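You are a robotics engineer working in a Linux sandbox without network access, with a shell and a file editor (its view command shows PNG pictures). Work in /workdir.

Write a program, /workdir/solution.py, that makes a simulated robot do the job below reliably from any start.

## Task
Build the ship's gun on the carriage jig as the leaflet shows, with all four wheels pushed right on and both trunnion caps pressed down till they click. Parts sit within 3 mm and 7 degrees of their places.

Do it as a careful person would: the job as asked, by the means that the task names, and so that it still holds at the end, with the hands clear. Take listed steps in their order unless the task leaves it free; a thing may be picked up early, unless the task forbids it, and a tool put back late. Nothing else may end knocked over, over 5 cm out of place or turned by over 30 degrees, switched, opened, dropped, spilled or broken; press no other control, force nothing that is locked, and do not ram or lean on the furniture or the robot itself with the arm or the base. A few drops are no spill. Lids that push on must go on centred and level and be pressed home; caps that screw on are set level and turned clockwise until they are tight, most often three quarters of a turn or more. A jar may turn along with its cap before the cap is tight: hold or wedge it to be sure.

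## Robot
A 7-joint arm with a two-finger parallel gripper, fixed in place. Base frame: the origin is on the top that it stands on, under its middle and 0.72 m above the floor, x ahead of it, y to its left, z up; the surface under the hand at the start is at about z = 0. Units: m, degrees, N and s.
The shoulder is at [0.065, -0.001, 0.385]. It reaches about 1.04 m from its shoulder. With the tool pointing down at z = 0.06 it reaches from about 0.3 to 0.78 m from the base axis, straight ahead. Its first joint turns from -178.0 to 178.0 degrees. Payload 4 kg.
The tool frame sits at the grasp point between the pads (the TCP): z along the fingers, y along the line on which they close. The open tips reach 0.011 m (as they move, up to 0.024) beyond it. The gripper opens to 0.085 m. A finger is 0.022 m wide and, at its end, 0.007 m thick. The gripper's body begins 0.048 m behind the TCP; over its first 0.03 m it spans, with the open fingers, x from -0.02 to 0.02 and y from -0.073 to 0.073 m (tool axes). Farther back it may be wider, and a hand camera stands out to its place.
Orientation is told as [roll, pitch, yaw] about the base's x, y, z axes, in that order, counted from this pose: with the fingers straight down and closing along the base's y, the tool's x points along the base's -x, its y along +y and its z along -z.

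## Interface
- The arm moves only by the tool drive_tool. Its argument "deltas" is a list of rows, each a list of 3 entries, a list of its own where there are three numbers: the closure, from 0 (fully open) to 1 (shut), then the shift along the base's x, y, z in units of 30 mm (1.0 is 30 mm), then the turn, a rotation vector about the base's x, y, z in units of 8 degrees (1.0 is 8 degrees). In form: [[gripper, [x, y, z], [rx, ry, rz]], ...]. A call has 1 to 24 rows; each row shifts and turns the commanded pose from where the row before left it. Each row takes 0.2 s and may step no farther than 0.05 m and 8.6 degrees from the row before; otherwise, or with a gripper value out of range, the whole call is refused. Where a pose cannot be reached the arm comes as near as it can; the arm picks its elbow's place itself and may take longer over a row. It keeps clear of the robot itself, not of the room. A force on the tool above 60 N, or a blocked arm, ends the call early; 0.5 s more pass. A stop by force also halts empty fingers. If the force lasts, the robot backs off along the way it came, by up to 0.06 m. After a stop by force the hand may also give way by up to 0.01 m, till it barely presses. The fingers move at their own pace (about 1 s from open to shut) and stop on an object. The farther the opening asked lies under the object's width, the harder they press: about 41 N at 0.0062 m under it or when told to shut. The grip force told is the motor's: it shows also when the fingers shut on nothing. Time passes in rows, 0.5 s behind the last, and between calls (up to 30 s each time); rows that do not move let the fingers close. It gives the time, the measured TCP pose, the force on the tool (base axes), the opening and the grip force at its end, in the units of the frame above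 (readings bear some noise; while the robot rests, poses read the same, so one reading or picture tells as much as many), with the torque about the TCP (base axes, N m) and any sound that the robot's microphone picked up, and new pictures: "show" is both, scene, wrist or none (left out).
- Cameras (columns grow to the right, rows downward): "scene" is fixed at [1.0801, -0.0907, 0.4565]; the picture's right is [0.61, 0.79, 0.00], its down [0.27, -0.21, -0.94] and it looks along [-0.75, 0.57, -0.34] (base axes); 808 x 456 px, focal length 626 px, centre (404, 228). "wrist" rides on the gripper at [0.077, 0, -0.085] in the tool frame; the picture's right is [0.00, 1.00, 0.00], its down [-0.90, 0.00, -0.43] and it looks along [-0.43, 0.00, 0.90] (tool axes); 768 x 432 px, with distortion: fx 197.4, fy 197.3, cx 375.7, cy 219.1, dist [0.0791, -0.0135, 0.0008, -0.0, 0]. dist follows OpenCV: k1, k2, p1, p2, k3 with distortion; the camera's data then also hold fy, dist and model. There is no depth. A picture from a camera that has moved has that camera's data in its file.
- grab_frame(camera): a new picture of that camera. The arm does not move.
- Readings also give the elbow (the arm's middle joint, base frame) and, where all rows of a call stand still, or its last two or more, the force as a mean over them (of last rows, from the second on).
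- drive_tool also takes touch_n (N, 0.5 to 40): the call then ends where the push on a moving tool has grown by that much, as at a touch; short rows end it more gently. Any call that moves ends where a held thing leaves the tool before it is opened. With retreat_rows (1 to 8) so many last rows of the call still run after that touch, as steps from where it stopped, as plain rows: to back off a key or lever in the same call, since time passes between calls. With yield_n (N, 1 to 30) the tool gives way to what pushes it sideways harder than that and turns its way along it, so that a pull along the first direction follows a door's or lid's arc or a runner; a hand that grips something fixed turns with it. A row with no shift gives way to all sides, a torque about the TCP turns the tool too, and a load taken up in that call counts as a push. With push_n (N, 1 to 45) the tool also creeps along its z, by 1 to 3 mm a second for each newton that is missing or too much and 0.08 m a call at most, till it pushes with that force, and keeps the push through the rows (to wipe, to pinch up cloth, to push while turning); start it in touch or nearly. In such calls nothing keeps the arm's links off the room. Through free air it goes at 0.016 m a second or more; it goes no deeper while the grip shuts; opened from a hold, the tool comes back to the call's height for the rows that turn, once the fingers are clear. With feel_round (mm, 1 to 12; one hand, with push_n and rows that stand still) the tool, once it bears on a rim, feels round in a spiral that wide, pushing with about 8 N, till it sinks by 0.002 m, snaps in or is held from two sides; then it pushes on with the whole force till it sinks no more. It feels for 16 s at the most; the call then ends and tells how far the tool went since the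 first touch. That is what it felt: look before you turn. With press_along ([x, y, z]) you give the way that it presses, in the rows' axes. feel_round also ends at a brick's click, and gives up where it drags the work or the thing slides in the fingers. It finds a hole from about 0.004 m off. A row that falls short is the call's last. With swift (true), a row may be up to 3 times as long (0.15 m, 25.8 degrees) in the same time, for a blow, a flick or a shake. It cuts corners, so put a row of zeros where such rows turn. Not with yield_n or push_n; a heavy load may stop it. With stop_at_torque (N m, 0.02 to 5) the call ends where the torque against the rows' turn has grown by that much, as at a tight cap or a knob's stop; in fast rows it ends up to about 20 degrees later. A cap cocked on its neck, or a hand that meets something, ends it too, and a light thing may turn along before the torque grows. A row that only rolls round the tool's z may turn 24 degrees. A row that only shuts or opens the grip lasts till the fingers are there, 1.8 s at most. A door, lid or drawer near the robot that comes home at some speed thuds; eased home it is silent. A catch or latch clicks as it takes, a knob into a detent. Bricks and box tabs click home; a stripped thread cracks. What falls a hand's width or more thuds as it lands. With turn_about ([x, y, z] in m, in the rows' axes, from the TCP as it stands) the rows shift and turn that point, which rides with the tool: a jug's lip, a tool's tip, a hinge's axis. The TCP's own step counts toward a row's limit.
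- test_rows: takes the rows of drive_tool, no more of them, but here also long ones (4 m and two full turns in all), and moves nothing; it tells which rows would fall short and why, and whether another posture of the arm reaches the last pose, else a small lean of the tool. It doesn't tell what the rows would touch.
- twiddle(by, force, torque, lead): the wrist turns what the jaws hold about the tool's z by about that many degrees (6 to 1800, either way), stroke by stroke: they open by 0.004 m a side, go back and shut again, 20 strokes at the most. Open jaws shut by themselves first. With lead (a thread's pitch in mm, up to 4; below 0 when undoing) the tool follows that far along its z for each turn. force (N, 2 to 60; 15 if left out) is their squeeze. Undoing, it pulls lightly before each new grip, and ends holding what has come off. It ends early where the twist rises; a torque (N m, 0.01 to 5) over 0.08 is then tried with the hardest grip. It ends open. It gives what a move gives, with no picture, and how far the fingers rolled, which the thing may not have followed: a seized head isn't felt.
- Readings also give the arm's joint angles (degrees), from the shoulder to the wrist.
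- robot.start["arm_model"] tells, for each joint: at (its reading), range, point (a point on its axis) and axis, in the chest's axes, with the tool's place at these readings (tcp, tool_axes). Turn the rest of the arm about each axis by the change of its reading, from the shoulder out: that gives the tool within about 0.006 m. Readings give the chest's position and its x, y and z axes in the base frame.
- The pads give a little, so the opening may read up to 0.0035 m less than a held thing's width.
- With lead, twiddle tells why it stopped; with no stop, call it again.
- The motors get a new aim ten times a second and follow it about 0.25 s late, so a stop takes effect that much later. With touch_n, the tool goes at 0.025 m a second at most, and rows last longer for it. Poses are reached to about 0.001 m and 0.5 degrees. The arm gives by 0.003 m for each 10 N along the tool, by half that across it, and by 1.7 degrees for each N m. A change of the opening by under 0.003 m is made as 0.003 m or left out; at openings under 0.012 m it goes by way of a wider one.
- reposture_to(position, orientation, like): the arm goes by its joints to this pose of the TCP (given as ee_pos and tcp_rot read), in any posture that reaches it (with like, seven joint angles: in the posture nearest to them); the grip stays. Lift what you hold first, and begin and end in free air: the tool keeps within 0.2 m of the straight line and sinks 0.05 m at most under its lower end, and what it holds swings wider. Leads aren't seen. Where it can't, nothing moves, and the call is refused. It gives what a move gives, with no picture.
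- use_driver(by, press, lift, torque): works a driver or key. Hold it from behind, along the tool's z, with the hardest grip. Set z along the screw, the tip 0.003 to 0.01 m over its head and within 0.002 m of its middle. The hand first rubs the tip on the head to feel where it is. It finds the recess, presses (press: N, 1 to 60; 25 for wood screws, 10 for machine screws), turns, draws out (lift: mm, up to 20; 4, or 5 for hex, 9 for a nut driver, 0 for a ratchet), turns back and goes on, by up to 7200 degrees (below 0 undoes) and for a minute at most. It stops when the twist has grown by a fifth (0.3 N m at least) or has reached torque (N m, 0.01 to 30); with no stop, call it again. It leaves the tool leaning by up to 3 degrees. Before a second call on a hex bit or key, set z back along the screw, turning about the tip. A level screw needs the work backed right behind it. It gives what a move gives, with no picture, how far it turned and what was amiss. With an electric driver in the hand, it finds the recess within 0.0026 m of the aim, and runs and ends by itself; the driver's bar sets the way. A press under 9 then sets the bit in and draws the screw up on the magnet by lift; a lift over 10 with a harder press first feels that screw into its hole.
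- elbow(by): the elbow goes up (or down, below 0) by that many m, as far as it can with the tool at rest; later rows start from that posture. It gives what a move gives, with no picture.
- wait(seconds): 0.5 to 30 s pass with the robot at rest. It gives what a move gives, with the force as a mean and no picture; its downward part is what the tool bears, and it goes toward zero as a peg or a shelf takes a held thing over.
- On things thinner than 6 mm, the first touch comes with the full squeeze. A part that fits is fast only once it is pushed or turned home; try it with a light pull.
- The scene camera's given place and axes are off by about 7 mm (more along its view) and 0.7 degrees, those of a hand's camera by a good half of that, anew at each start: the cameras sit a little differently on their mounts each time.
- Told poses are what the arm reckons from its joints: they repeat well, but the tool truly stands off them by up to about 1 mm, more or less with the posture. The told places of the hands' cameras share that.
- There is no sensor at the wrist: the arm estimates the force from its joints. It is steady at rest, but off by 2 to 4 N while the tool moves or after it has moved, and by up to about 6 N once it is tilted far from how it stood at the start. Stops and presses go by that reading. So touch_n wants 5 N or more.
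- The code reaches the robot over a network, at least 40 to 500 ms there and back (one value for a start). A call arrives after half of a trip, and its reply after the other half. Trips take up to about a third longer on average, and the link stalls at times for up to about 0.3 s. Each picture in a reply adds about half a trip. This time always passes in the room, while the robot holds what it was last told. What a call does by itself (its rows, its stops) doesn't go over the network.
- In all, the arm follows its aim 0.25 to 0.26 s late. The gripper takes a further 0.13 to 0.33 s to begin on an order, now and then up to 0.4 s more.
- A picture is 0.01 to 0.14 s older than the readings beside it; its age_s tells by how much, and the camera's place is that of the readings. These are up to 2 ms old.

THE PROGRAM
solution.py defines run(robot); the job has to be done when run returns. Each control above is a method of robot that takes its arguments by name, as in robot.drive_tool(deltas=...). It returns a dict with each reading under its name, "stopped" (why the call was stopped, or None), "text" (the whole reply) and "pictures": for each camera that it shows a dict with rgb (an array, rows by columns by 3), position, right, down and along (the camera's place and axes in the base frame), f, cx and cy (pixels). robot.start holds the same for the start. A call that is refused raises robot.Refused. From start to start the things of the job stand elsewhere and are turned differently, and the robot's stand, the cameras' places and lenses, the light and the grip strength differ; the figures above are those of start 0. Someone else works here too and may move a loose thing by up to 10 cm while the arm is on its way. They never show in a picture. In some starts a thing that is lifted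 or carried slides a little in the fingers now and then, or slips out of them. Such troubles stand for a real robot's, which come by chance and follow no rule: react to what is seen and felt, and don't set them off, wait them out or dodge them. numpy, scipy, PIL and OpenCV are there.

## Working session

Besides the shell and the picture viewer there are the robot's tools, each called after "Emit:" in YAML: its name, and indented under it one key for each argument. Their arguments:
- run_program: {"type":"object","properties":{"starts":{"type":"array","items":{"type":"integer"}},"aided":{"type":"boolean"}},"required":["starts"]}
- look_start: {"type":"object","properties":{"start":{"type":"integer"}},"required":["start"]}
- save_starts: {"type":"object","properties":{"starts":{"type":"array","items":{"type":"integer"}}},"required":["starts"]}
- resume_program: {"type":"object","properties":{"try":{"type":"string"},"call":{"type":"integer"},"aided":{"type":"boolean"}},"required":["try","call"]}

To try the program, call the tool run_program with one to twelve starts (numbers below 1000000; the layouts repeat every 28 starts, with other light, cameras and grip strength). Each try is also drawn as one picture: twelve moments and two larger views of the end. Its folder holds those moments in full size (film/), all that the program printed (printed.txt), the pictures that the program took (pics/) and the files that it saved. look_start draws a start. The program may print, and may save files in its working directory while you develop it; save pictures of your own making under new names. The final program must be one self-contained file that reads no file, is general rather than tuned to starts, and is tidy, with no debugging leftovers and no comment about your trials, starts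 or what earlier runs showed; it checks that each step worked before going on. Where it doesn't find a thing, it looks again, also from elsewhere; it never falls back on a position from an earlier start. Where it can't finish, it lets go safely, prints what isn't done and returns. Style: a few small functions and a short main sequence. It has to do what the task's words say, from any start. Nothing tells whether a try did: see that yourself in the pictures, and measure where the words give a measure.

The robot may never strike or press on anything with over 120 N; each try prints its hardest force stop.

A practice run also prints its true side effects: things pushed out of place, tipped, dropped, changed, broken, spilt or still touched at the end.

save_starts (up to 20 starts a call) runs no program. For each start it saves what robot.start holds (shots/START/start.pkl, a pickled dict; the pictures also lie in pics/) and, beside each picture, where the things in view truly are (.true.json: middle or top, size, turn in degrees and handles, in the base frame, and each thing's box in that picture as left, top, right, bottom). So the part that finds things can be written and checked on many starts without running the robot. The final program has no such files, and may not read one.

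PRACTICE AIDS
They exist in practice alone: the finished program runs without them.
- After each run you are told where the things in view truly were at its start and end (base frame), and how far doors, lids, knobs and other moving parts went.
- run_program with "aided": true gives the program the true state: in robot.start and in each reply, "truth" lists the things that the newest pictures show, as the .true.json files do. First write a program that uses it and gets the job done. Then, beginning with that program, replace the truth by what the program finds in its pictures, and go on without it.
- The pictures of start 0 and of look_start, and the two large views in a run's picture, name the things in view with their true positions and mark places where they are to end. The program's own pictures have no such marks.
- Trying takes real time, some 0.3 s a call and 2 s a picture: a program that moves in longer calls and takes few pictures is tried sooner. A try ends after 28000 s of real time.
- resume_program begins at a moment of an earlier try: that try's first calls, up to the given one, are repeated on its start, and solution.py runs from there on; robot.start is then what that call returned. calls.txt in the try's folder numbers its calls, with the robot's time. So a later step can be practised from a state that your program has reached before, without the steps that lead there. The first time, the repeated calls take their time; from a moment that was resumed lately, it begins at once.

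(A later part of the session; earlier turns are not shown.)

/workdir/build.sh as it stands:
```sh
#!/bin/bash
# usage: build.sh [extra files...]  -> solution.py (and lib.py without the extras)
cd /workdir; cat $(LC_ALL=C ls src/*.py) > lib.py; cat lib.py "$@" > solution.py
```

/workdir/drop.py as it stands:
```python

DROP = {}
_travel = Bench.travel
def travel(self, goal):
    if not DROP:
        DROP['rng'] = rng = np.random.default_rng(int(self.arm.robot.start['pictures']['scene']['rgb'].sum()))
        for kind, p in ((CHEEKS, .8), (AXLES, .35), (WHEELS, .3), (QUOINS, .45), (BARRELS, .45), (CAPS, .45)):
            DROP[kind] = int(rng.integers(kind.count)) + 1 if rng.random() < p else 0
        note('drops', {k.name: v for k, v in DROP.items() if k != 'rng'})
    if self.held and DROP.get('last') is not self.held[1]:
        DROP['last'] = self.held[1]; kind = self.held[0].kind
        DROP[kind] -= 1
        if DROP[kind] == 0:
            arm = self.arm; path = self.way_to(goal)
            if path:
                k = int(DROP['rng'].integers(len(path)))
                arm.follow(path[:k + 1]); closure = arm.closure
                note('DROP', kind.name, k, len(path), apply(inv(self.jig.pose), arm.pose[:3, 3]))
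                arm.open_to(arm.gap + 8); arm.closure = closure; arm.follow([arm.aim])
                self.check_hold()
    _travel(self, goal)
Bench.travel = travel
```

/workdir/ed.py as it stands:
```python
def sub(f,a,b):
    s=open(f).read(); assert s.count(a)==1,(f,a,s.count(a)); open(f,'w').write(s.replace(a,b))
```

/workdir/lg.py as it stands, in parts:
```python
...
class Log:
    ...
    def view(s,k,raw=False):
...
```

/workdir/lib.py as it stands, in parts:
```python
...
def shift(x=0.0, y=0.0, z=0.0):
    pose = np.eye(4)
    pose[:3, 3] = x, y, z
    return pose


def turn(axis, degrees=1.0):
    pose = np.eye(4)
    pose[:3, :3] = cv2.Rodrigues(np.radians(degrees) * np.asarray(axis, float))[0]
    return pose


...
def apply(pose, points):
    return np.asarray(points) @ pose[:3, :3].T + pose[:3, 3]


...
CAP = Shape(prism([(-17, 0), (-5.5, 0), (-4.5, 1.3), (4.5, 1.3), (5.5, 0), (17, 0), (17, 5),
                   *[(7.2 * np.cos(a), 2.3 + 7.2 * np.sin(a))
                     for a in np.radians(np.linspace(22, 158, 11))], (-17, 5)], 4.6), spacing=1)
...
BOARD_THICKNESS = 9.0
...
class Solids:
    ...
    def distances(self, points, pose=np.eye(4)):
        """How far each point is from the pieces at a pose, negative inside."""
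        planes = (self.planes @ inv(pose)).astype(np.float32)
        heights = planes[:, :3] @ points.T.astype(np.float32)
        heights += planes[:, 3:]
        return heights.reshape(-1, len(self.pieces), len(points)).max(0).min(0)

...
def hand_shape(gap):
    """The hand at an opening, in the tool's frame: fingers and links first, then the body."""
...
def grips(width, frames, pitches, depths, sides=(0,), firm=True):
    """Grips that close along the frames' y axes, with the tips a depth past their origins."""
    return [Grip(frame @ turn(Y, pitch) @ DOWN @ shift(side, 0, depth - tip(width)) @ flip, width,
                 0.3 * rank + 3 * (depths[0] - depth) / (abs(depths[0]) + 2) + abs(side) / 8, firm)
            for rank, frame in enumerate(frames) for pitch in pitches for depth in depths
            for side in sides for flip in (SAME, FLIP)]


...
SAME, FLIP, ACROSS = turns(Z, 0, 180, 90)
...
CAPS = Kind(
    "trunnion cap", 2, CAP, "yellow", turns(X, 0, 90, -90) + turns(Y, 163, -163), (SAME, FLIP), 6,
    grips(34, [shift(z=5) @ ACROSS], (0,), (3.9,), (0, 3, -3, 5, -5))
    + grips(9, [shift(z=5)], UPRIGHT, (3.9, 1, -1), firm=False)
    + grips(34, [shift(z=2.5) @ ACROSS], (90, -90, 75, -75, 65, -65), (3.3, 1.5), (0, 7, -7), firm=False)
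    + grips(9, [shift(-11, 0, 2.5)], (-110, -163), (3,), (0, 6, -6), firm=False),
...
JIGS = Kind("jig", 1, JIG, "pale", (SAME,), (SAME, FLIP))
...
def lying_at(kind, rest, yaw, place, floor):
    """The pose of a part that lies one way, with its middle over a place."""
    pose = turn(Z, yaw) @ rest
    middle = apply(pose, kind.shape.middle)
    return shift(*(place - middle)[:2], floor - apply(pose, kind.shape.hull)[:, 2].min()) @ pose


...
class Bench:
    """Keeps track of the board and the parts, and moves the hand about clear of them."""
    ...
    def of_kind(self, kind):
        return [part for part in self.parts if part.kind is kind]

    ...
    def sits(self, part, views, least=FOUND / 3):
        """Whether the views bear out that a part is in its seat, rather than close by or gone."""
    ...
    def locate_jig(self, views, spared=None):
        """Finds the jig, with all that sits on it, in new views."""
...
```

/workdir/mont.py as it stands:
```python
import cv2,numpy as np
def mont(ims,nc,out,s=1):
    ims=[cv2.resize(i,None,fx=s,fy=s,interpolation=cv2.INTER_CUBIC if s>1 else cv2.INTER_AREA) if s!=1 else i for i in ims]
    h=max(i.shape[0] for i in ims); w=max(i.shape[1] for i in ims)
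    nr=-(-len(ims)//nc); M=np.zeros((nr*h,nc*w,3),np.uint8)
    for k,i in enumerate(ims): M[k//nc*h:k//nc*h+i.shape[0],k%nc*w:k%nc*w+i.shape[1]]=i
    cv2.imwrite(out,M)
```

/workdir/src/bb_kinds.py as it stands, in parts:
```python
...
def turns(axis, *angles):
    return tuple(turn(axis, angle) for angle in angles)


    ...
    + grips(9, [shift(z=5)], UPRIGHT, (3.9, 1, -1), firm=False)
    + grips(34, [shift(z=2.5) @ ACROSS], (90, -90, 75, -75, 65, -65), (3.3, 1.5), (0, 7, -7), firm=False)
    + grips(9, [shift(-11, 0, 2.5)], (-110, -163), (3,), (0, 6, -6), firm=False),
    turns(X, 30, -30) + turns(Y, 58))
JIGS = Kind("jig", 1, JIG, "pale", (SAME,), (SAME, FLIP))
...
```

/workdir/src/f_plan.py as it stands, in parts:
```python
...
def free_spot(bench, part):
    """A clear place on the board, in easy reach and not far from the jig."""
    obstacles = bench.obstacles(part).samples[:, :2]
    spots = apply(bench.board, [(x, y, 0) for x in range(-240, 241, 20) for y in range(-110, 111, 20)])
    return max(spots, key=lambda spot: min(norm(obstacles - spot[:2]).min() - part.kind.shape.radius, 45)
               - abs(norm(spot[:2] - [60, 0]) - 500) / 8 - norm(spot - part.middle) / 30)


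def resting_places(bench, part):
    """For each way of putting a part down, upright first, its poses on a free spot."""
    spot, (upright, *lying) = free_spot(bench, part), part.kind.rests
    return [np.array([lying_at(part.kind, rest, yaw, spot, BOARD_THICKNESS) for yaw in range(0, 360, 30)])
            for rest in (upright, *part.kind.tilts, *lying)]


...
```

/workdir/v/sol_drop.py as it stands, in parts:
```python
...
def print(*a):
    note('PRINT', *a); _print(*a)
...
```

```bash
cd /workdir; export OMP_NUM_THREADS=1 OPENBLAS_NUM_THREADS=1; python3 - <<'E'
from lib import *
def low(kind,rest,g):
    P=lying_at(kind,rest,0,np.zeros(3),0); T=P@g.tool
    return round(min(apply(T,hand_shape(round(g.width+e)).points)[:,2].min() for e in (0,6)),1), round(np.degrees(np.arccos(-T[2,2])))
def free(g): return round(hand_shape(round(g.width + 6)).distances(CAP.hull, g.tool).min(),1)
print('upside down')
for p in (-110,-115,-120):
  for d in (3,1):
    for s in (0,6,-6):
      for i,g in enumerate(grips(9,[shift(-11,0,2.5)],(p,),(d,),(s,))):
        print(p,d,s,i,free(g),low(CAPS,turn(Y,163),g),low(CAPS,turn(Y,58),g),low(CAPS,turn(Y,66),g))
print('side')
for p in (90,80):
  for d in (3.3,1.5):
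    for s in (0,4,-4,7,-7):
      for i,g in enumerate(grips(34,[shift(z=2.5)@ACROSS],(p,),(d,),(s,))):
        r=[(a,low(CAPS,turn(X,a),g)) for a in (90,-90,40,-40)]
        print(p,d,s,i,free(g),[x for x in r if x[1][1]<70])
E
```

```text
upside down
-110 3 0 0 2.9 (np.float64(-0.0), 53) (np.float64(2.0), 52) (np.float64(16.8), 44)
-110 3 0 1 2.9 (np.float64(-15.0), 53) (np.float64(14.6), 52) (np.float64(16.8), 44)
-110 3 6 0 2.9 (np.float64(4.8), 53) (np.float64(-2.7), 52) (np.float64(12.6), 44)
-110 3 6 1 2.9 (np.float64(-10.2), 53) (np.float64(9.8), 52) (np.float64(12.6), 44)
-110 3 -6 0 2.9 (np.float64(-4.8), 53) (np.float64(6.7), 52) (np.float64(21.0), 44)
-110 3 -6 1 2.9 (np.float64(-19.8), 53) (np.float64(19.3), 52) (np.float64(21.0), 44)
-110 1 0 0 2.9 (np.float64(1.2), 53) (np.float64(3.2), 52) (np.float64(18.2), 44)
-110 1 0 1 2.9 (np.float64(-13.8), 53) (np.float64(15.8), 52) (np.float64(18.2), 44)
-110 1 6 0 2.9 (np.float64(6.0), 53) (np.float64(-1.5), 52) (np.float64(14.1), 44)
-110 1 6 1 2.9 (np.float64(-9.0), 53) (np.float64(11.1), 52) (np.float64(14.1), 44)
-110 1 -6 0 2.9 (np.float64(-3.6), 53) (np.float64(7.9), 52) (np.float64(22.4), 44)
-110 1 -6 1 2.9 (np.float64(-18.6), 53) (np.float64(20.5), 52) (np.float64(22.4), 44)
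-115 3 0 0 2.9 (np.float64(0.4), 48) (np.float64(-10.2), 57) (np.float64(10.9), 49)
-115 3 0 1 2.9 (np.float64(-2.6), 48) (np.float64(14.2), 57) (np.float64(16.3), 49)
-115 3 6 0 2.9 (np.float64(4.9), 48) (np.float64(-15.3), 57) (np.float64(6.4), 49)
-115 3 6 1 2.9 (np.float64(1.8), 48) (np.float64(9.2), 57) (np.float64(11.8), 49)
-115 3 -6 0 2.9 (np.float64(-4.1), 48) (np.float64(-5.2), 57) (np.float64(15.4), 49)
-115 3 -6 1 2.9 (np.float64(-7.1), 48) (np.float64(19.2), 57) (np.float64(20.9), 49)
-115 1 0 0 2.9 (np.float64(1.7), 48) (np.float64(-9.1), 57) (np.float64(12.2), 49)
-115 1 0 1 2.9 (np.float64(-1.3), 48) (np.float64(15.3), 57) (np.float64(17.6), 49)
-115 1 6 0 2.9 (np.float64(6.2), 48) (np.float64(-14.2), 57) (np.float64(7.7), 49)
-115 1 6 1 2.9 (np.float64(3.2), 48) (np.float64(10.3), 57) (np.float64(13.1), 49)
-115 1 -6 0 2.9 (np.float64(-2.7), 48) (np.float64(-4.1), 57) (np.float64(16.8), 49)
-115 1 -6 1 2.9 (np.float64(-5.7), 48) (np.float64(20.3), 57) (np.float64(22.2), 49)
-120 3 0 0 2.9 (np.float64(0.9), 43) (np.float64(-22.2), 62) (np.float64(-1.4), 54)
-120 3 0 1 2.9 (np.float64(0.9), 43) (np.float64(13.9), 62) (np.float64(15.9), 54)
-120 3 6 0 2.9 (np.float64(5.0), 43) (np.float64(-27.4), 62) (np.float64(-6.3), 54)
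-120 3 6 1 2.9 (np.float64(5.0), 43) (np.float64(8.7), 62) (np.float64(11.1), 54)
-120 3 -6 0 2.9 (np.float64(-3.2), 43) (np.float64(-16.9), 62) (np.float64(3.5), 54)
-120 3 -6 1 2.9 (np.float64(-3.2), 43) (np.float64(19.2), 62) (np.float64(20.8), 54)
-120 1 0 0 2.9 (np.float64(2.3), 43) (np.float64(-21.2), 62) (np.float64(-0.2), 54)
-120 1 0 1 2.9 (np.float64(2.3), 43) (np.float64(14.9), 62) (np.float64(17.1), 54)
-120 1 6 0 2.9 (np.float64(6.4), 43) (np.float64(-26.5), 62) (np.float64(-5.1), 54)
-120 1 6 1 2.9 (np.float64(6.4), 43) (np.float64(9.6), 62) (np.float64(12.3), 54)
-120 1 -6 0 2.9 (np.float64(-1.7), 43) (np.float64(-15.9), 62) (np.float64(4.6), 54)
-120 1 -6 1 2.9 (np.float64(-1.7), 43) (np.float64(20.2), 62) (np.float64(22.0), 54)
side
90 3.3 0 0 3.0 [(90, (np.float64(1.3), 0)), (40, (np.float64(-5.7), 50))]
90 3.3 0 1 3.0 [(90, (np.float64(1.3), 0)), (40, (np.float64(-14.2), 50))]
90 3.3 4 0 3.0 [(90, (np.float64(1.3), 0)), (40, (np.float64(-2.6), 50))]
90 3.3 4 1 3.0 [(90, (np.float64(1.3), 0)), (40, (np.float64(-11.2), 50))]
90 3.3 -4 0 3.0 [(90, (np.float64(1.3), 0)), (40, (np.float64(-8.7), 50))]
90 3.3 -4 1 3.0 [(90, (np.float64(1.3), 0)), (40, (np.float64(-17.3), 50))]
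90 3.3 7 0 3.0 [(90, (np.float64(1.3), 0)), (40, (np.float64(-0.3), 50))]
90 3.3 7 1 3.0 [(90, (np.float64(1.3), 0)), (40, (np.float64(-8.9), 50))]
90 3.3 -7 0 3.0 [(90, (np.float64(1.3), 0)), (40, (np.float64(-11.0), 50))]
90 3.3 -7 1 3.0 [(90, (np.float64(1.3), 0)), (40, (np.float64(-19.6), 50))]
90 1.5 0 0 3.0 [(90, (np.float64(3.1), 0)), (40, (np.float64(-4.5), 50))]
90 1.5 0 1 3.0 [(90, (np.float64(3.1), 0)), (40, (np.float64(-13.1), 50))]
90 1.5 4 0 3.0 [(90, (np.float64(3.1), 0)), (40, (np.float64(-1.5), 50))]
90 1.5 4 1 3.0 [(90, (np.float64(3.1), 0)), (40, (np.float64(-10.0), 50))]
90 1.5 -4 0 3.0 [(90, (np.float64(3.1), 0)), (40, (np.float64(-7.6), 50))]
90 1.5 -4 1 3.0 [(90, (np.float64(3.1), 0)), (40, (np.float64(-16.1), 50))]
90 1.5 7 0 3.0 [(90, (np.float64(3.1), 0)), (40, (np.float64(0.8), 50))]
90 1.5 7 1 3.0 [(90, (np.float64(3.1), 0)), (40, (np.float64(-7.7), 50))]
90 1.5 -7 0 3.0 [(90, (np.float64(3.1), 0)), (40, (np.float64(-9.9), 50))]
90 1.5 -7 1 3.0 [(90, (np.float64(3.1), 0)), (40, (np.float64(-18.4), 50))]
80 3.3 0 0 3.0 [(90, (np.float64(-0.6), 10)), (40, (np.float64(-4.7), 40))]
80 3.3 0 1 3.0 [(90, (np.float64(-0.6), 10)), (40, (np.float64(-4.7), 40))]
80 3.3 4 0 3.0 [(90, (np.float64(-1.3), 10)), (40, (np.float64(-2.2), 40))]
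80 3.3 4 1 3.0 [(90, (np.float64(-1.3), 10)), (40, (np.float64(-2.2), 40))]
80 3.3 -4 0 3.0 [(90, (np.float64(0.1), 10)), (40, (np.float64(-7.3), 40))]
80 3.3 -4 1 3.0 [(90, (np.float64(0.1), 10)), (40, (np.float64(-7.3), 40))]
80 3.3 7 0 3.0 [(90, (np.float64(-1.8), 10)), (40, (np.float64(-0.2), 40))]
80 3.3 7 1 3.0 [(90, (np.float64(-1.8), 10)), (40, (np.float64(-0.2), 40))]
80 3.3 -7 0 3.0 [(90, (np.float64(0.7), 10)), (40, (np.float64(-9.2), 40))]
80 3.3 -7 1 3.0 [(90, (np.float64(0.7), 10)), (40, (np.float64(-9.2), 40))]
80 1.5 0 0 3.0 [(90, (np.float64(1.2), 10)), (40, (np.float64(-3.3), 40))]
80 1.5 0 1 3.0 [(90, (np.float64(1.2), 10)), (40, (np.float64(-3.3), 40))]
80 1.5 4 0 3.0 [(90, (np.float64(0.5), 10)), (40, (np.float64(-0.8), 40))]
80 1.5 4 1 3.0 [(90, (np.float64(0.5), 10)), (40, (np.float64(-0.8), 40))]
80 1.5 -4 0 3.0 [(90, (np.float64(1.9), 10)), (40, (np.float64(-5.9), 40))]
80 1.5 -4 1 3.0 [(90, (np.float64(1.9), 10)), (40, (np.float64(-5.9), 40))]
80 1.5 7 0 3.0 [(90, (np.float64(-0.0), 10)), (40, (np.float64(1.2), 40))]
80 1.5 7 1 3.0 [(90, (np.float64(-0.0), 10)), (40, (np.float64(1.2), 40))]
80 1.5 -7 0 3.0 [(90, (np.float64(2.4), 10)), (40, (np.float64(-7.8), 40))]
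80 1.5 -7 1 3.0 [(90, (np.float64(2.4), 10)), (40, (np.float64(-7.8), 40))]
```

```bash
cd /workdir; export OMP_NUM_THREADS=1 OPENBLAS_NUM_THREADS=1; python3 - <<'E'
from ed import sub
sub('src/bb_kinds.py','''    + grips(34, [shift(z=2.5) @ ACROSS], (90, -90, 75, -75, 65, -65), (3.3, 1.5), (0, 7, -7), firm=False)
    + grips(9, [shift(-11, 0, 2.5)], (-110, -163), (3,), (0, 6, -6), firm=False),
    turns(X, 30, -30) + turns(Y, 58))''','''    + grips(34, [shift(z=2.5) @ ACROSS], (90, -90, 80, -80), (3, 1.5), (0, 4, -4, 7, -7), firm=False)
    + grips(9, [shift(-11, 0, 2.5)], (-115, -163), (3, 1), (0, 3, 6), firm=False),
    turns(X, 40, -40) + turns(Y, 66))''')
sub('src/f_plan.py','''    spot, (upright, *lying) = free_spot(bench, part), part.kind.rests
    return [np.array([lying_at(part.kind, rest, yaw, spot, BOARD_THICKNESS) for yaw in range(0, 360, 30)])
            for rest in (upright, *part.kind.tilts, *lying)]''','''    spot, (upright, *lying) = free_spot(bench, part), part.kind.rests
    ways = [(upright, 0), *((tilt, 2.5) for tilt in part.kind.tilts), *((rest, 0) for rest in lying)]
    return [np.array([lying_at(part.kind, rest, yaw, spot, BOARD_THICKNESS + rise) for yaw in range(0, 360, 30)])
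            for rest, rise in ways]''')
E
./build.sh dbg.py
(timeout 550 python3 t_dropplan.py 1 tr > /tmp/a.txt 2>&1 &) ; timeout 550 python3 t_dropplan.py 2 tr qu; cat /tmp/a.txt
```

```text
tr {'RRF': 6, 'DRF': 2, 'RF': 9, 'DRRF': 1, 'F': 1, 'DDDRRF': 1} 49
qu {'RF': 4, 'RRF': 7, 'RRRF': 4, 'RRRRF': 2, 'F': 2, 'DRRRF': 1} 26
   tr 15 11 3 [114.  54.] x
tr {'F': 3, 'RRF': 8, 'RF': 3, 'x': 1, 'DRRF': 2, 'DRF': 3} 49
```

```bash
cd /workdir; cat lg.py; ls runs | tail -40; ls runs/028_start3* | head; grep -c check runs/028_*/x_notes.txt; grep check runs/028_start32/x_notes.txt | tail -30
```

```text
from lib import *
import lib,pickle,glob,sys
from mont import mont
lib.note=lambda *a:None
KN={k.name:k for k in KINDS}
class Log:
    def __init__(s,run):
        s.dir='runs/'+run
        d=pickle.load(open(s.dir+'/x_log.pkl','rb')); s.__dict__.update(d)
    def raw(s,k):
        h=s.shots[k]; p=dict(h['pic']); p['rgb']=cv2.imdecode(p['rgb'],1); return View(p,h['tool'],h['gap'])
    def view(s,k,raw=False):
        h=s.shots[k]; p=dict(h['pic']); p['rgb']=cv2.imdecode(p['rgb'],1)
        v=View(p,h['tool'],h['gap'])
        v.mask_hand(); s.camera_seat=s.seat
        if not hasattr(s,'mount'): s.mount=find_mount([s.raw(j) for j in range(11)])
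        if s.mat is not None and not raw: Bench.prepare(s,v)
        v.parts=[Part(KN[n],P,SEATS[st] if isinstance(st,int) else None) for n,P,st in h['parts']]; v.held=h['held']; v.truth=h['truth']
        if v.held: v.parts[v.held[0]].pose=v.tool@inv(v.held[1])
        return v
def draw(v,parts,c=None,half=(70,70),s=3,gamma=0.7):
    im=v.rgb.clip(0,255).astype(np.uint8)[...,::-1]; half=np.array(half)
    if c is None: o=np.zeros(2,int)
    else:
        u=v.project(c).round().astype(int).clip(0,[767,431]); o=u-half
        im=np.pad(im,((300,300),(300,300),(0,0)))[o[1]+300:o[1]+300+2*half[1],o[0]+300:o[0]+300+2*half[0]]
    im=cv2.resize(im,None,fx=s,fy=s,interpolation=cv2.INTER_CUBIC)
    im=(255*(im/255.)**gamma).astype(np.uint8)
    for p in parts:
        _,px,n,out=visible_edges(v,p,[q for q in parts if q is not p])
        for q,oo in zip(((px-o+0.5)*s-0.5).round().astype(int),out):
            if 0<=q[0]<im.shape[1] and 0<=q[1]<im.shape[0]: im[q[1],q[0]]=(0,255,0) if oo else (255,255,0)
    return im
def show(run,ks,nc=3,out='v/a.png',half=(130,100),s=2,over=True,at=(0,0,20)):
    L=Log(run); ims=[]
    for k in ks:
        v=L.view(k); im=draw(v,v.parts if over else [],None if half is None else apply(v.tool,at),half or (0,0),s)
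        cv2.putText(im,str(k),(3,15),0,.55,(0,255,255),1); ims.append(im)
    mont(ims,nc,out)
023_start2
024_start10
025_start1
025_start10
025_start14
025_start15
025_start17
025_start19
025_start2
025_start3
025_start5
025_start9
026_start14
027_start14
028_start28
028_start32
028_start34
028_start35
028_start36
028_start39
028_start40
028_start41
028_start44
028_start46
028_start48
028_start49
029_start36
030_start36
031_start36
032_start11
032_start13
032_start16
032_start18
032_start22
032_start23
032_start24
032_start25
032_start27
032_start54
033_start24
runs/028_start32:
calls.txt
film
film.png
pics
printed.txt
solution.py
x_jig.pkl
x_log.pkl
x_notes.txt
runs/028_start28/x_notes.txt:55
runs/028_start32/x_notes.txt:51
runs/028_start34/x_notes.txt:53
runs/028_start35/x_notes.txt:51
runs/028_start36/x_notes.txt:51
runs/028_start39/x_notes.txt:87
runs/028_start40/x_notes.txt:51
runs/028_start41/x_notes.txt:60
runs/028_start44/x_notes.txt:51
runs/028_start46/x_notes.txt:51
runs/028_start48/x_notes.txt:51
runs/028_start49/x_notes.txt:61
 24 p11    check rear left wheel [-0.4  1.8  0.8 -0.4  0.0  0.1] apart 2.10 seated 0.00 free 0.00
 24 p11    check front right wheel [ 2.4  1.6  1.5 -0.8  0.0 -0.4] apart 3.38 seated 0.00 free 0.00
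 24 p11    check rear right wheel [-0.7  1.6  0.7 -1.0  0.0  0.3] apart 2.19 seated 0.00 free 0.00
 24 p11    check front left wheel [ 0.5  1.7  0.9 -0.5  0.0 -0.1] apart 2.12 seated 0.00 free 0.00
 24 p11    check rear left wheel [-0.4  1.8  0.8 -0.4  0.0  0.1] apart 2.10 seated 0.00 free 0.00
 24 p11    check front right wheel [ 2.4  1.6  1.5 -0.8  0.0 -0.4] apart 3.38 seated 0.00 free 0.00
 24 p11    check rear right wheel [-0.7  1.6  0.7 -1.0  0.0  0.3] apart 2.19 seated 0.00 free 0.00
 24 p11    check front left wheel [ 0.5  1.7  0.9 -0.5  0.0 -0.1] apart 2.12 seated 0.00 free 0.00
 24 p11    check rear left wheel [-0.4  1.8  0.8 -0.4  0.0  0.1] apart 2.10 seated 0.00 free 0.00
 52 p19    check front axletree [ 0.4 -0.0 -0.1  0.1  0.0 -0.1] apart 0.49 seated 0.63 free 0.76
 99 p34    check rear axletree [-0.5  0.2 -0.0  0.1  0.1 -0.0] apart 0.56 seated 0.55 free 0.75
141 p46    check left cheek [-0.1  0.5  0.3 -0.1 -0.2 -0.1] apart 0.71 seated 0.60 free 0.78
171 p54    check right cheek [-0.1 -0.1  0.3  0.0 -0.2 -0.0] apart 0.59 seated 0.78 free 0.79
197 p63    check front right wheel [ 0.2 -0.0  0.0 -0.3  0.0 -0.1] apart 0.27 seated 0.74 free 0.76
225 p72    check rear right wheel [ 0.1  0.0 -0.0 -0.3  0.0  0.1] apart 0.15 seated 0.75 free 0.76
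260 p81    check front left wheel [-0.1 -0.0 -0.1  0.1 -0.0  0.3] apart 0.16 seated 0.78 free 0.79
309 p97    check rear left wheel [ 0.2  0.0  0.1  0.2  0.0 -0.2] apart 0.25 seated 0.78 free 0.79
339 p105   check quoin [-0.5 -0.5  0.9 -0.7  0.1  0.1] apart 1.30 seated 0.69 free 0.83
366 p113   check barrel [ 0.4 -0.4  0.0  0.4  0.2 -0.0] apart 0.74 seated 0.31 free 0.37
395 p121   check left trunnion cap [-0.1  0.6  1.5  8.5  0.1 -0.7] apart 2.34 seated 0.44 free 0.49
443 p132   check right trunnion cap [-0.6  0.0  1.8  3.0  0.0  0.3] apart 2.14 seated 0.47 free 0.58
468 p139   check right cheek [-0.3 -0.1  0.2  0.1  0.0 -0.0] apart 0.39 seated 0.57 free 0.60
468 p139   check left cheek [-0.4  0.7  0.1  0.2  0.3  0.5] apart 1.28 seated 0.39 free 0.59
468 p139   check barrel [ 0.6  0.0  0.3  2.8 -0.1 -0.2] apart 1.62 seated 0.39 free 0.46
468 p139   check left trunnion cap [-0.2  0.7  0.0 -1.2  0.0  0.0] apart 0.94 seated 0.26 free 0.72
468 p139   check right trunnion cap [-0.2 -0.1  0.3  0.9 -0.1 -0.6] apart 0.54 seated 0.50 free 0.57
468 p139   check rear right wheel [ 0.1 -0.1 -0.2  0.0 -0.0  0.1] apart 0.24 seated 0.71 free 0.72
468 p139   check rear left wheel [ 0.2 -0.1 -0.2  0.1  0.0 -0.2] apart 0.30 seated 0.69 free 0.75
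468 p139   check front left wheel [ 0.2  1.2 -0.4 -0.3  0.0 -0.4] apart 1.41 seated 0.31 free 0.55
468 p139   check front right wheel [-0.0 -0.5 -0.2 -0.3  0.0 -0.1] apart 0.66 seated 0.57 free 0.74
```

```bash
cd /workdir; export OMP_NUM_THREADS=1 OPENBLAS_NUM_THREADS=1; cat > t_sits.py <<'E'
from lg import *
import re,types
for run in sys.argv[1:]:
    L=Log(run); b=Bench.__new__(Bench); b.board=L.board; b.clicked=set(); cache={}; bad=[]; n=0
    lines=[l for l in open(L.dir+'/x_notes.txt') if ' check ' in l and 'seated 0.00' not in l]
    last=int(lines[-1].split()[1][1:])
    for l in lines:
        p=int(l.split()[1][1:]); name=l.split('check ')[1].split(' [')[0]
        if p<12: continue
        ks=range(p-4,p) if p==last else range(p-2,p)
        vs=[cache.setdefault(k,None) or L.view(k) for k in ks]; cache={k:v for k,v in zip(ks,vs)}
        b.parts=vs[-1].parts
        if not b.of_kind(JIGS): continue
        part=[q for q in b.parts if q.seat and q.seat.name==name]
        if not part: continue
        part=part[0]
        try: b.locate_jig(vs,None if p==last else part)
        except Mishap: continue
        out=[]; lib.note=lambda *a:out.append(a); ok=b.sits(part,vs); lib.note=lambda *a:None; n+=1
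        if not ok: print(run,p,name,np.round(out[-1][2],1),np.round(out[-1][4::2],2),'| was',l.split(']')[1].strip(),flush=True)
    print(run,n,flush=True)
E
(timeout 570 python3 t_sits.py 028_start{28,32,34,35,39,40} > /tmp/a.txt 2>&1 &) ; timeout 570 python3 t_sits.py 028_start{41,44,46,48,49} 032_start13; sleep 5; cat /tmp/a.txt
```

```text
028_start41 105 quoin [-0.9 -0.7  0.1  0.3 -4.  -0.5] [2.99 0.33 0.62] | was apart 4.70 seated 0.31 free 0.65
028_start41 30
028_start44 21
028_start46 21
028_start48 21
028_start49 29
032_start13 73 rear axletree [-0.1  0.5  0.5 -4.7 -1.2  0.4] [4.44 0.13 0.16] | was apart 9.56 seated 0.12 free 0.14
032_start13 106 front axletree [ 0.8  0.1  1.   0.  -7.1 -0.2] [2.52 0.46 0.72] | was apart 2.69 seated 0.48 free 0.68
032_start13 106 rear axletree [-0.1  1.3  0.7  6.1  1.1 -1.5] [5.59 0.19 0.22] | was apart 5.02 seated 0.21 free 0.28
032_start13 139 rear axletree [-0.2 12.1  0.8 -5.9  0.3 -0.1] [14.83  0.18  0.73] | was apart 5.20 seated 0.19 free 0.21
032_start13 172 front axletree [ 0.7  0.3  1.   0.3 -7.2  0.1] [2.67 0.44 0.72] | was apart 2.38 seated 0.48 free 0.69
032_start13 172 rear axletree [ 0.1 11.5  0.7 -5.8  0.3 -0.4] [14.23  0.19  0.73] | was apart 4.74 seated 0.21 free 0.28
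032_start13 205 rear axletree [-0.1 11.3  0.8 -5.6  0.1  0. ] [13.89  0.17  0.7 ] | was apart 4.77 seated 0.23 free 0.26
032_start13 228 left cheek [ 0.   1.6  3.1 -3.8  2.6 -2. ] [7.88 0.23 0.78] | was apart 7.89 seated 0.21 free 0.78
032_start13 238 rear axletree [-0.  10.2  0.9 -5.6  0.3  0.3] [12.86  0.15  0.62] | was apart 2.39 seated 0.16 free 0.24
032_start13 16
028_start28 24
028_start32 21
028_start34 26 rear axletree [-0.3 -1.1  0.9  4.   0.2 -0.1] [4.54 0.3  0.65] | was apart 4.54 seated 0.30 free 0.65
028_start34 23
028_start35 21
028_start39 126 quoin [-0.7  0.4 -0.5  0.6  1.3 -0.7] [1.35 0.05 0.05] | was apart 0.65 seated 0.15 free 0.16
028_start39 49
```

```bash
cd /workdir; ./build.sh dbg.py drop.py; rm -rf old/src_034; cp -r src old/src_034; free -m
```

```text
               total        used        free      shared  buff/cache   available
Mem:            3984         648        2575          13         997        3336
Swap:              0           0           0
```

Emit:
run_program:
  starts: [22,24,13,23,25,18]
  aided: true

```text
start 22: the program ran to its end; ended at 1004 s after 627 calls; force stops 0; side effects: none; picture: runs/034_start22/film.png
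truly, at the start (base frame, m): axletree middle [0.335, 0.178, 0.019], turned 15.0 degrees; carriage cheek middle [0.23, 0.184, 0.036], turned 90.0 degrees; axletree middle [0.424, 0.446, 0.019], turned -16.0 degrees; carriage cheek middle [0.285, 0.184, 0.036], turned 90.0 degrees; carriage wheel middle [0.38, 0.54, 0.024], turned 90.0 degrees; carriage wheel middle [0.337, 0.66, 0.024], turned -18.0 degrees; carriage wheel middle [0.435, 0.54, 0.024], turned 90.0 degrees; carriage wheel middle [0.435, 0.602, 0.024], turned 90.0 degrees; quoin middle [0.461, 0.148, 0.021], turned -177.0 degrees; gun barrel middle [0.209, 0.65, 0.022], turned 74.0 degrees; trunnion cap middle [0.38, 0.675, 0.021], turned 90.0 degrees; trunnion cap middle [0.435, 0.675, 0.021], turned 90.0 degrees; carriage jig middle [0.305, 0.4, 0.027], turned 90.0 degrees; gun carriage board middle [0.34, 0.4, 0.014], turned 90.0 degrees
truly, at the end (base frame, m): axletree middle [0.305, 0.444, 0.044], turned 90.0 degrees; carriage cheek middle [0.325, 0.398, 0.071], turned 90.0 degrees; axletree middle [0.305, 0.356, 0.044], turned -90.0 degrees; carriage cheek middle [0.285, 0.399, 0.071], turned 90.0 degrees; carriage wheel middle [0.34, 0.356, 0.043], turned 90.0 degrees; carriage wheel middle [0.27, 0.444, 0.044], turned -90.0 degrees; carriage wheel middle [0.34, 0.444, 0.044], turned 90.0 degrees; carriage wheel middle [0.27, 0.356, 0.044], turned 90.0 degrees; quoin middle [0.305, 0.351, 0.06], turned 90.0 degrees; gun barrel middle [0.305, 0.429, 0.087], turned 90.0 degrees; trunnion cap middle [0.285, 0.436, 0.096], turned -91.0 degrees; trunnion cap middle [0.325, 0.435, 0.096], turned -90.0 degrees; carriage jig middle [0.305, 0.4, 0.027], turned 90.0 degrees; gun carriage board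 middle [0.34, 0.4, 0.014], turned 90.0 degrees; gun carriage leaflet middle [0.04, 0.435, 0.133], turned 91.0 degrees
the cheek slipped out of the fingers
the wheel slipped out of the fingers
the barrel slipped out of the fingers
The gun is built.
real 1339 cpu 161 calls 627 pics 188

start 24: the program ran to its end; ended at 1321 s after 734 calls; force stops 0; side effects: none; picture: runs/034_start24/film.png
truly, at the start (base frame, m): axletree middle [0.478, 0.083, 0.019], turned -96.0 degrees; carriage cheek middle [0.23, 0.184, 0.036], turned 90.0 degrees; axletree middle [0.329, -0.013, 0.01], turned -77.0 degrees; carriage cheek middle [0.285, 0.184, 0.036], turned 90.0 degrees; carriage wheel middle [0.38, 0.54, 0.024], turned 90.0 degrees; carriage wheel middle [0.38, 0.602, 0.024], turned 90.0 degrees; carriage wheel middle [0.435, 0.54, 0.024], turned 90.0 degrees; carriage wheel middle [0.47, 0.61, 0.024], turned -85.0 degrees; quoin middle [0.337, 0.135, 0.021], turned -107.0 degrees; gun barrel middle [0.26, 0.623, 0.028], turned 90.0 degrees; trunnion cap middle [0.38, 0.675, 0.021], turned 90.0 degrees; trunnion cap middle [0.435, 0.675, 0.021], turned 90.0 degrees
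truly, at the end (base frame, m): axletree middle [0.305, 0.444, 0.044], turned -90.0 degrees; carriage cheek middle [0.325, 0.399, 0.071], turned 90.0 degrees; axletree middle [0.305, 0.356, 0.044], turned -90.0 degrees; carriage cheek middle [0.285, 0.399, 0.071], turned 90.0 degrees; carriage wheel middle [0.34, 0.356, 0.044], turned -90.0 degrees; carriage wheel middle [0.34, 0.444, 0.043], turned -90.0 degrees; carriage wheel middle [0.27, 0.444, 0.043], turned -90.0 degrees; carriage wheel middle [0.27, 0.356, 0.043], turned -90.0 degrees; quoin middle [0.306, 0.35, 0.06], turned 90.0 degrees; gun barrel middle [0.304, 0.43, 0.087], turned 90.0 degrees; trunnion cap middle [0.285, 0.436, 0.096], turned -90.0 degrees; trunnion cap middle [0.325, 0.436, 0.096], turned -90.0 degrees; carriage jig middle [0.305, 0.4, 0.027], turned 90.0 degrees; gun carriage leaflet middle [0.08, 0.356, 0.138], turned 97.0 degrees; gun carriage board middle [0.34, 0.4, 0.014], turned 90.0 degrees
the axletree slipped out of the fingers
the cheek slipped out of the fingers
the wheel slipped out of the fingers
the trunnion cap slipped out of the fingers
The gun is built.
real 1648 cpu 197 calls 734 pics 214

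start 13: the program ran to its end; ended at 1342 s after 738 calls; force stops 0; side effects: none; picture: runs/034_start13/film.png
truly, at the start (base frame, m): axletree middle [0.435, 0.406, 0.019], turned 77.0 degrees; carriage cheek middle [0.18, 0.234, 0.036], turned 90.0 degrees; axletree middle [0.432, 0.24, 0.019], turned 166.0 degrees; carriage cheek middle [0.235, 0.234, 0.036], turned 90.0 degrees; carriage wheel middle [0.297, 0.595, 0.024], turned 144.0 degrees; carriage wheel middle [0.276, 0.682, 0.024], turned 174.0 degrees; carriage wheel middle [0.452, 0.599, 0.024], turned 158.0 degrees; carriage wheel middle [0.405, 0.685, 0.024], turned -10.0 degrees; quoin middle [0.313, 0.303, 0.021], turned 137.0 degrees; gun barrel middle [0.16, 0.681, 0.022], turned -101.0 degrees; trunnion cap middle [0.33, 0.725, 0.021], turned 90.0 degrees; gun carriage leaflet middle [-0.017, 0.476, 0.133], turned 88.0 degrees; carriage jig middle [0.255, 0.45, 0.027], turned 90.0 degrees; gun carriage board middle [0.29, 0.45, 0.014], turned 90.0 degrees
truly, at the end (base frame, m): axletree middle [0.256, 0.494, 0.044], turned 89.0 degrees; carriage cheek middle [0.288, 0.449, 0.069], turned 90.0 degrees; axletree middle [0.255, 0.406, 0.044], turned 90.0 degrees; carriage cheek middle [0.249, 0.45, 0.064], turned 87.0 degrees; carriage wheel middle [0.29, 0.406, 0.043], turned 90.0 degrees; carriage wheel middle [0.292, 0.494, 0.044], turned -91.0 degrees; carriage wheel middle [0.219, 0.495, 0.044], turned 89.0 degrees; carriage wheel middle [0.216, 0.406, 0.043], turned -90.0 degrees; quoin middle [0.256, 0.402, 0.061], turned 90.0 degrees; gun barrel middle [0.249, 0.478, 0.079], turned 91.0 degrees; trunnion cap middle [0.33, 0.725, 0.021], turned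 90.0 degrees; trunnion cap middle [0.385, 0.725, 0.021], turned 90.0 degrees; carriage jig middle [0.255, 0.45, 0.027], turned 90.0 degrees; gun carriage board middle [0.29, 0.45, 0.014], turned 90.0 degrees; gun carriage leaflet middle [-0.023, 0.475, 0.133], turned 90.0 degrees
the quoin slipped out of the fingers
the barrel slipped out of the fingers
the jig is not where it was
the jig is not where it was
the jig is not where it was
the jig is not where it was
the jig is not where it was
the jig is not where it was
the jig is not where it was
the jig is not where it was
the jig is not where it was
the jig is not where it was
the jig is not where it was
the jig is not where it was
the jig is not where it was
Stopped: the left trunnion cap could not be fitted. Not fitted: left trunnion cap, right trunnion cap
real 1554 cpu 281 calls 738 pics 251

start 23: the program ran to its end; ended at 1066 s after 693 calls; force stops 0; side effects: none; picture: runs/034_start23/film.png
truly, at the start (base frame, m): axletree middle [0.413, 0.507, 0.015], turned -165.0 degrees; carriage cheek middle [0.13, 0.234, 0.036], turned 90.0 degrees; axletree middle [0.421, 0.282, 0.007], turned -2.0 degrees; carriage cheek middle [0.185, 0.234, 0.036], turned 90.0 degrees; carriage wheel middle [0.28, 0.59, 0.024], turned 90.0 degrees; carriage wheel middle [0.237, 0.66, 0.024], turned -118.0 degrees; carriage wheel middle [0.335, 0.59, 0.024], turned 90.0 degrees; carriage wheel middle [0.379, 0.68, 0.024], turned 159.0 degrees; quoin middle [0.235, 0.314, 0.021], turned -34.0 degrees; gun barrel middle [0.16, 0.673, 0.028], turned 90.0 degrees; trunnion cap middle [0.28, 0.725, 0.021], turned 90.0 degrees; trunnion cap middle [0.335, 0.725, 0.021], turned 90.0 degrees; carriage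 jig middle [0.205, 0.45, 0.027], turned 90.0 degrees; gun carriage board middle [0.24, 0.45, 0.014], turned 90.0 degrees
truly, at the end (base frame, m): axletree middle [0.205, 0.494, 0.044], turned 90.0 degrees; carriage cheek middle [0.226, 0.45, 0.071], turned 90.0 degrees; axletree middle [0.205, 0.406, 0.044], turned 90.0 degrees; carriage cheek middle [0.185, 0.45, 0.071], turned 90.0 degrees; carriage wheel middle [0.17, 0.406, 0.043], turned -90.0 degrees; carriage wheel middle [0.241, 0.494, 0.043], turned -90.0 degrees; carriage wheel middle [0.24, 0.406, 0.043], turned -90.0 degrees; carriage wheel middle [0.17, 0.494, 0.043], turned -90.0 degrees; quoin middle [0.206, 0.401, 0.06], turned 90.0 degrees; gun barrel middle [0.205, 0.48, 0.087], turned 90.0 degrees; trunnion cap middle [0.185, 0.487, 0.096], turned 90.0 degrees; trunnion cap middle [0.226, 0.487, 0.096], turned 90.0 degrees; carriage jig middle [0.205, 0.45, 0.027], turned 90.0 degrees; gun carriage board middle [0.24, 0.45, 0.014], turned 90.0 degrees; gun carriage leaflet middle [-0.077, 0.502, 0.133], turned 99.0 degrees
the axletree slipped out of the fingers
the wheel slipped out of the fingers
the trunnion cap slipped out of the fingers
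The gun is built.
real 1453 cpu 171 calls 693 pics 199

start 25: the program ran to its end; ended at 1150 s after 623 calls; force stops 0; side effects: none; picture: runs/034_start25/film.png
truly, at the start (base frame, m): axletree middle [0.579, 0.062, 0.019], turned 112.0 degrees; carriage cheek middle [0.257, 0.003, 0.036], turned 45.0 degrees; axletree middle [0.314, -0.095, 0.019], turned 131.0 degrees; carriage cheek middle [0.296, -0.036, 0.036], turned 45.0 degrees; carriage wheel middle [0.615, 0.149, 0.024], turned 45.0 degrees; carriage wheel middle [0.659, 0.192, 0.024], turned 45.0 degrees; carriage wheel middle [0.68, 0.094, 0.024], turned -69.0 degrees; carriage wheel middle [0.745, 0.132, 0.024], turned 59.0 degrees; quoin middle [0.577, -0.043, 0.021], turned -143.0 degrees; gun barrel middle [0.552, 0.251, 0.022], turned 162.0 degrees; trunnion cap middle [0.711, 0.244, 0.021], turned 45.0 degrees; trunnion cap middle [0.749, 0.205, 0.021], turned 45.0 degrees
truly, at the end (base frame, m): axletree middle [0.494, 0.134, 0.044], turned 45.0 degrees; carriage cheek middle [0.449, 0.116, 0.071], turned 45.0 degrees; axletree middle [0.432, 0.071, 0.044], turned 45.0 degrees; carriage cheek middle [0.388, 0.137, 0.017], turned 28.0 degrees; carriage wheel middle [0.615, 0.149, 0.025], turned 45.0 degrees; carriage wheel middle [0.659, 0.192, 0.025], turned 45.0 degrees; carriage wheel middle [0.68, 0.094, 0.025], turned -69.0 degrees; carriage wheel middle [0.745, 0.132, 0.025], turned 59.0 degrees; quoin middle [0.577, -0.043, 0.021], turned -143.0 degrees; gun barrel middle [0.552, 0.251, 0.022], turned 162.0 degrees; trunnion cap middle [0.711, 0.244, 0.021], turned 45.0 degrees; trunnion cap middle [0.75, 0.205, 0.021], turned 45.0 degrees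; carriage jig middle [0.463, 0.103, 0.027], turned 45.0 degrees; gun carriage board middle [0.488, 0.078, 0.014], turned 45.0 degrees; gun carriage leaflet middle [0.297, 0.33, 0.133], turned 53.0 degrees; capstan leaflet middle [0.284, -0.029, -0.187], turned 45.0 degrees
the cheek slipped out of the fingers
the axletree is not where it was
the axletree did not follow the fingers
the cheek did not follow the fingers
the cheek did not follow the fingers
the cheek did not follow the fingers
the cheek did not follow the fingers
the cheek did not follow the fingers
the cheek did not follow the fingers
Stopped: the right cheek could not be fitted. Not fitted: right cheek, front right wheel, rear right wheel, front left wheel, rear left wheel, quoin, barrel, left trunnion cap, right trunnion cap
real 1403 cpu 256 calls 623 pics 231

start 18: the program ran to its end; ended at 716 s after 509 calls; force stops 0; side effects: none; picture: runs/034_start18/film.png
truly, at the start (base frame, m): axletree middle [0.112, -0.234, 0.019], turned 11.0 degrees; carriage cheek middle [0.234, -0.13, 0.036], turned 0.0 degrees; axletree middle [0.191, -0.3, 0.019], turned -105.0 degrees; carriage cheek middle [0.234, -0.185, 0.036], turned 0.0 degrees; carriage wheel middle [0.598, -0.235, 0.024], turned -30.0 degrees; carriage wheel middle [0.652, -0.28, 0.024], turned 0.0 degrees; carriage wheel middle [0.59, -0.335, 0.024], turned 0.0 degrees; carriage wheel middle [0.652, -0.335, 0.024], turned 0.0 degrees; quoin middle [0.346, -0.231, 0.021], turned 97.0 degrees; gun barrel middle [0.662, -0.161, 0.023], turned -174.0 degrees; trunnion cap middle [0.725, -0.281, 0.021], turned 0.0 degrees; trunnion cap middle [0.725, -0.336, 0.021], turned 0.0 degrees; carriage jig middle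 [0.45, -0.205, 0.027], turned 0.0 degrees; gun carriage board middle [0.45, -0.24, 0.014], turned 0.0 degrees
truly, at the end (base frame, m): axletree middle [0.406, -0.205, 0.044], turned 0.0 degrees; carriage cheek middle [0.449, -0.226, 0.071], turned 0.0 degrees; axletree middle [0.494, -0.206, 0.044], turned 180.0 degrees; carriage cheek middle [0.449, -0.185, 0.071], turned 0.0 degrees; carriage wheel middle [0.494, -0.241, 0.043], turned 0.0 degrees; carriage wheel middle [0.406, -0.241, 0.044], turned 0.0 degrees; carriage wheel middle [0.406, -0.17, 0.043], turned -180.0 degrees; carriage wheel middle [0.494, -0.17, 0.043], turned 0.0 degrees; quoin middle [0.401, -0.205, 0.06], turned 0.0 degrees; gun barrel middle [0.479, -0.205, 0.087], turned 0.0 degrees; trunnion cap middle [0.486, -0.185, 0.096], turned -1.0 degrees; trunnion cap middle [0.486, -0.226, 0.096], turned -180.0 degrees; carriage jig middle [0.45, -0.205, 0.027], turned 0.0 degrees; gun carriage board middle [0.45, -0.24, 0.014], turned 0.0 degrees; gun carriage leaflet middle [0.543, 0.071, 0.133], turned 8.0 degrees
the cheek slipped out of the fingers
the quoin slipped out of the fingers
The gun is built.
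real 1007 cpu 129 calls 509 pics 148
```

```bash
cd /workdir; grep -v "seated 0.00" runs/034_start13/x_notes.txt | awk '/DROP barrel/{f=1} f' | cut -c1-200 | head -70
```

```text
377 p109 DROP barrel 4 36 [278.5  91.2 193.8]
380 p109 PRINT the barrel slipped out of the fingers
385 p110 !! [0.3054, 0.4745, 0.1591] [-0.1, -0.8, -0.1] None [76.8, 51.8, 14.4, 75.9, 0.9, 62.2, -127.3]  can: row 1
chest position: [-0.0001, 0.0001, 0.3848]
chest axes: [[1.0, 0.0, 0.0], [0.0, 1.0, 0.0],
398 p116 !! [0.3213, 0.4193, 0.1601] [2.3, -1.7, 0.5] None [43.2, 38.2, -13.5, 108.6, -0.9, 22.1, 37.9]  can: row 1
chest position: [-0.0001, 0.0001, 0.3848]
chest axes: [[1.0, 0.0, 0.0], [0.0, 1.0, 0.0],
404 p119   jig [-0.1  0.2 -0.0] 0.67 1
405 p119 !! [0.3508, 0.4487, 0.1602] [0.4, 0.4, -0.1] None [42.5, 54.8, -12.1, 70.8, -5.9, 67.7, 132.3]  can: row 1
chest position: [-0.0001, 0.0001, 0.3848]
chest axes: [[1.0, 0.0, 0.0], [0.0, 1.0, 0.0],
412 p122 !! [0.2263, 0.4942, 0.1423] [1.7, -0.1, 0.9] None [79.7, 46.4, 14.0, 90.1, -14.2, 45.5, -59.7]  can: row 1
chest position: [-0.0001, 0.0001, 0.3848]
chest axes: [[1.0, 0.0, 0.0], [0.0, 1.0, 0.0],
414 p123   check front right wheel [-0.0 -0.2 -0.1 -0.2  0.0  0.2] apart 0.29 seated 0.78 free 0.81
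414 p123   check front left wheel [-0.0 -0.3  0.0 -0.4  0.0  0.1] apart 0.40 seated 0.69 free 0.78
414 p123   check rear left wheel [-0.2 -0.2  0.0 -0.2  0.0  0.1] apart 0.29 seated 0.75 free 0.78
414 p123   check rear right wheel [ 0.1 -0.2 -0.1 -0.4  0.0  0.4] apart 0.35 seated 0.74 free 0.77
414 p123   check quoin [ 0.4 -0.0  0.6  0.1  0.0  0.2] apart 0.77 seated 0.65 free 0.72
414 p123   check left cheek [-0.1 -0.2  0.4  0.1 -0.1  0.3] apart 0.67 seated 0.65 free 0.70
414 p123   check right cheek [-0.1  0.1  0.3  0.2 -0.0 -0.1] apart 0.39 seated 0.62 free 0.65
414 p123 ['jig', 'cheek*', 'cheek*', 'trunnion cap', 'trunnion cap', 'axletree*', 'axletree*', 'wheel*', 'wheel*', 'wheel*', 'wheel*', 'quoin*', 'barrel']
414 p123 plan barrel 5.37 [ 57.1  -3.0 -16.9 -10.0   8.0  -0.7] 40.50 40.50
426 p127 picked barrel [-0.9  0.3 -0.3 -0.1 -0.0 -0.0] 26.80 24.30
430 p128   slid [-0.0 -0.1  0.4  0.0  0.2 -0.1] 0.13 TRUE [ 8.2  6.9 40.8 33.6]
430 p128   swung [ 0.4 -0.1  1.2  0.0  1.1 -0.0] 0.14
430 p128   stays [ 0.5 -0.0 -0.1] 0.40
434 p129   slid [ 0.1  0.7 -0.8  0.1 -0.0 -0.6] 0.27 TRUE [ 0.6  3.6 22.6 16.7]
434 p129   swung [ 0.8  3.6 21.8  0.1 16.1 -3.1] 0.55
434 p129   stays [ 0.5 -0.2 -0.0] 0.32
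442 p129   at [-0.2  0.0  0.8] [ 0.0 -2.0  8.7]
442 p129   at [-0.2  0.0  0.8] [ 0.0 -2.0  8.7]
448 p131   jig [-0.1  0.2 -0.1] 0.15 5
448 p131 PRINT the jig is not where it was
466 p139 !! [0.352, 0.6402, 0.1594] [1.6, 1.2, -1.2] None [64.8, 69.5, -2.8, 32.1, 2.8, 78.1, 113.7]  can: row 1
chest position: [-0.0001, 0.0001, 0.3848]
chest axes: [[1.0, 0.0, 0.0], [0.0, 1.0, 0.0],
470 p141   jig [ 1.1 -2.6 -2.7] 0.19 5
470 p141 PRINT the jig is not where it was
475 p142 !! [0.3067, 0.4767, 0.1597] [0.7, -0.5, -0.3] None [73.0, 51.9, 7.9, 74.4, 5.8, 63.5, -130.7]  can: row 1
chest position: [-0.0001, 0.0001, 0.3848]
chest axes: [[1.0, 0.0, 0.0], [0.0, 1.0, 0.0],
486 p147 !! [0.3211, 0.4214, 0.1605] [0.2, -0.7, 0.3] None [53.5, 51.5, -17.3, 78.4, 21.8, 67.6, 12.4]  can: row 1
chest position: [-0.0001, 0.0001, 0.3848]
chest axes: [[1.0, 0.0, 0.0], [0.0, 1.0, 0.0],
491 p149 !! [0.351, 0.6415, 0.1602] [-0.8, -1.0, 1.4] None [60.6, 70.7, -22.1, 32.2, 21.6, 78.7, 107.6]  can: row 1
chest position: [-0.0001, 0.0001, 0.3848]
chest axes: [[1.0, 0.0, 0.0], [0.0, 1.0, 0.0],
495 p151   jig [-0.1  0.3  0.0] 0.18 5
495 p151 PRINT the jig is not where it was
500 p152 !! [0.3051, 0.4781, 0.1609] [1.0, 0.3, 0.1] None [80.8, 53.1, 23.1, 74.8, -7.4, 63.7, -121.4]  can: row 1
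chest position: [-0.0001, 0.0001, 0.3848]
chest axes: [[1.0, 0.0, 0.0], [0.0, 1.0, 0.0],
515 p159 !! [0.3502, 0.6426, 0.161] [1.0, 1.4, 1.3] None [61.9, 69.6, -16.4, 33.4, 16.5, 77.1, 108.6]  can: row 1
chest position: [-0.0001, 0.0001, 0.3848]
chest axes: [[1.0, 0.0, 0.0], [0.0, 1.0, 0.0],
519 p161   jig [-0.1  0.2  0.0] 0.18 5
519 p161 PRINT the jig is not where it was
524 p162 !! [0.305, 0.4781, 0.1608] [0.2, -0.3, -0.4] None [79.7, 52.7, 21.4, 74.9, -6.6, 63.5, -121.8]  can: row 1
chest position: [-0.0001, 0.0001, 0.3848]
chest axes: [[1.0, 0.0, 0.0], [0.0, 1.0, 0.0],
539 p169 !! [0.3502, 0.6431, 0.1612] [1.6, -0.2, 0.8] None [61.4, 69.7, -18.6, 33.6, 18.8, 77.0, 107.7]  can: row 1
chest position: [-0.0001, 0.0001, 0.3848]
chest axes: [[1.0, 0.0, 0.0], [0.0, 1.0, 0.0],
543 p171   jig [-0.2  0.3  0.1] 0.19 5
543 p171 PRINT the jig is not where it was
548 p172 !! [0.3046, 0.4797, 0.1615] [0.5, -1.2, -0.6] None [79.3, 52.6, 20.6, 74.6, -6.1, 63.6, -122.0]  can: row 1
chest position: [-0.0001, 0.0001, 0.3848]
chest axes: [[1.0, 0.0, 0.0], [0.0, 1.0, 0.0],
```

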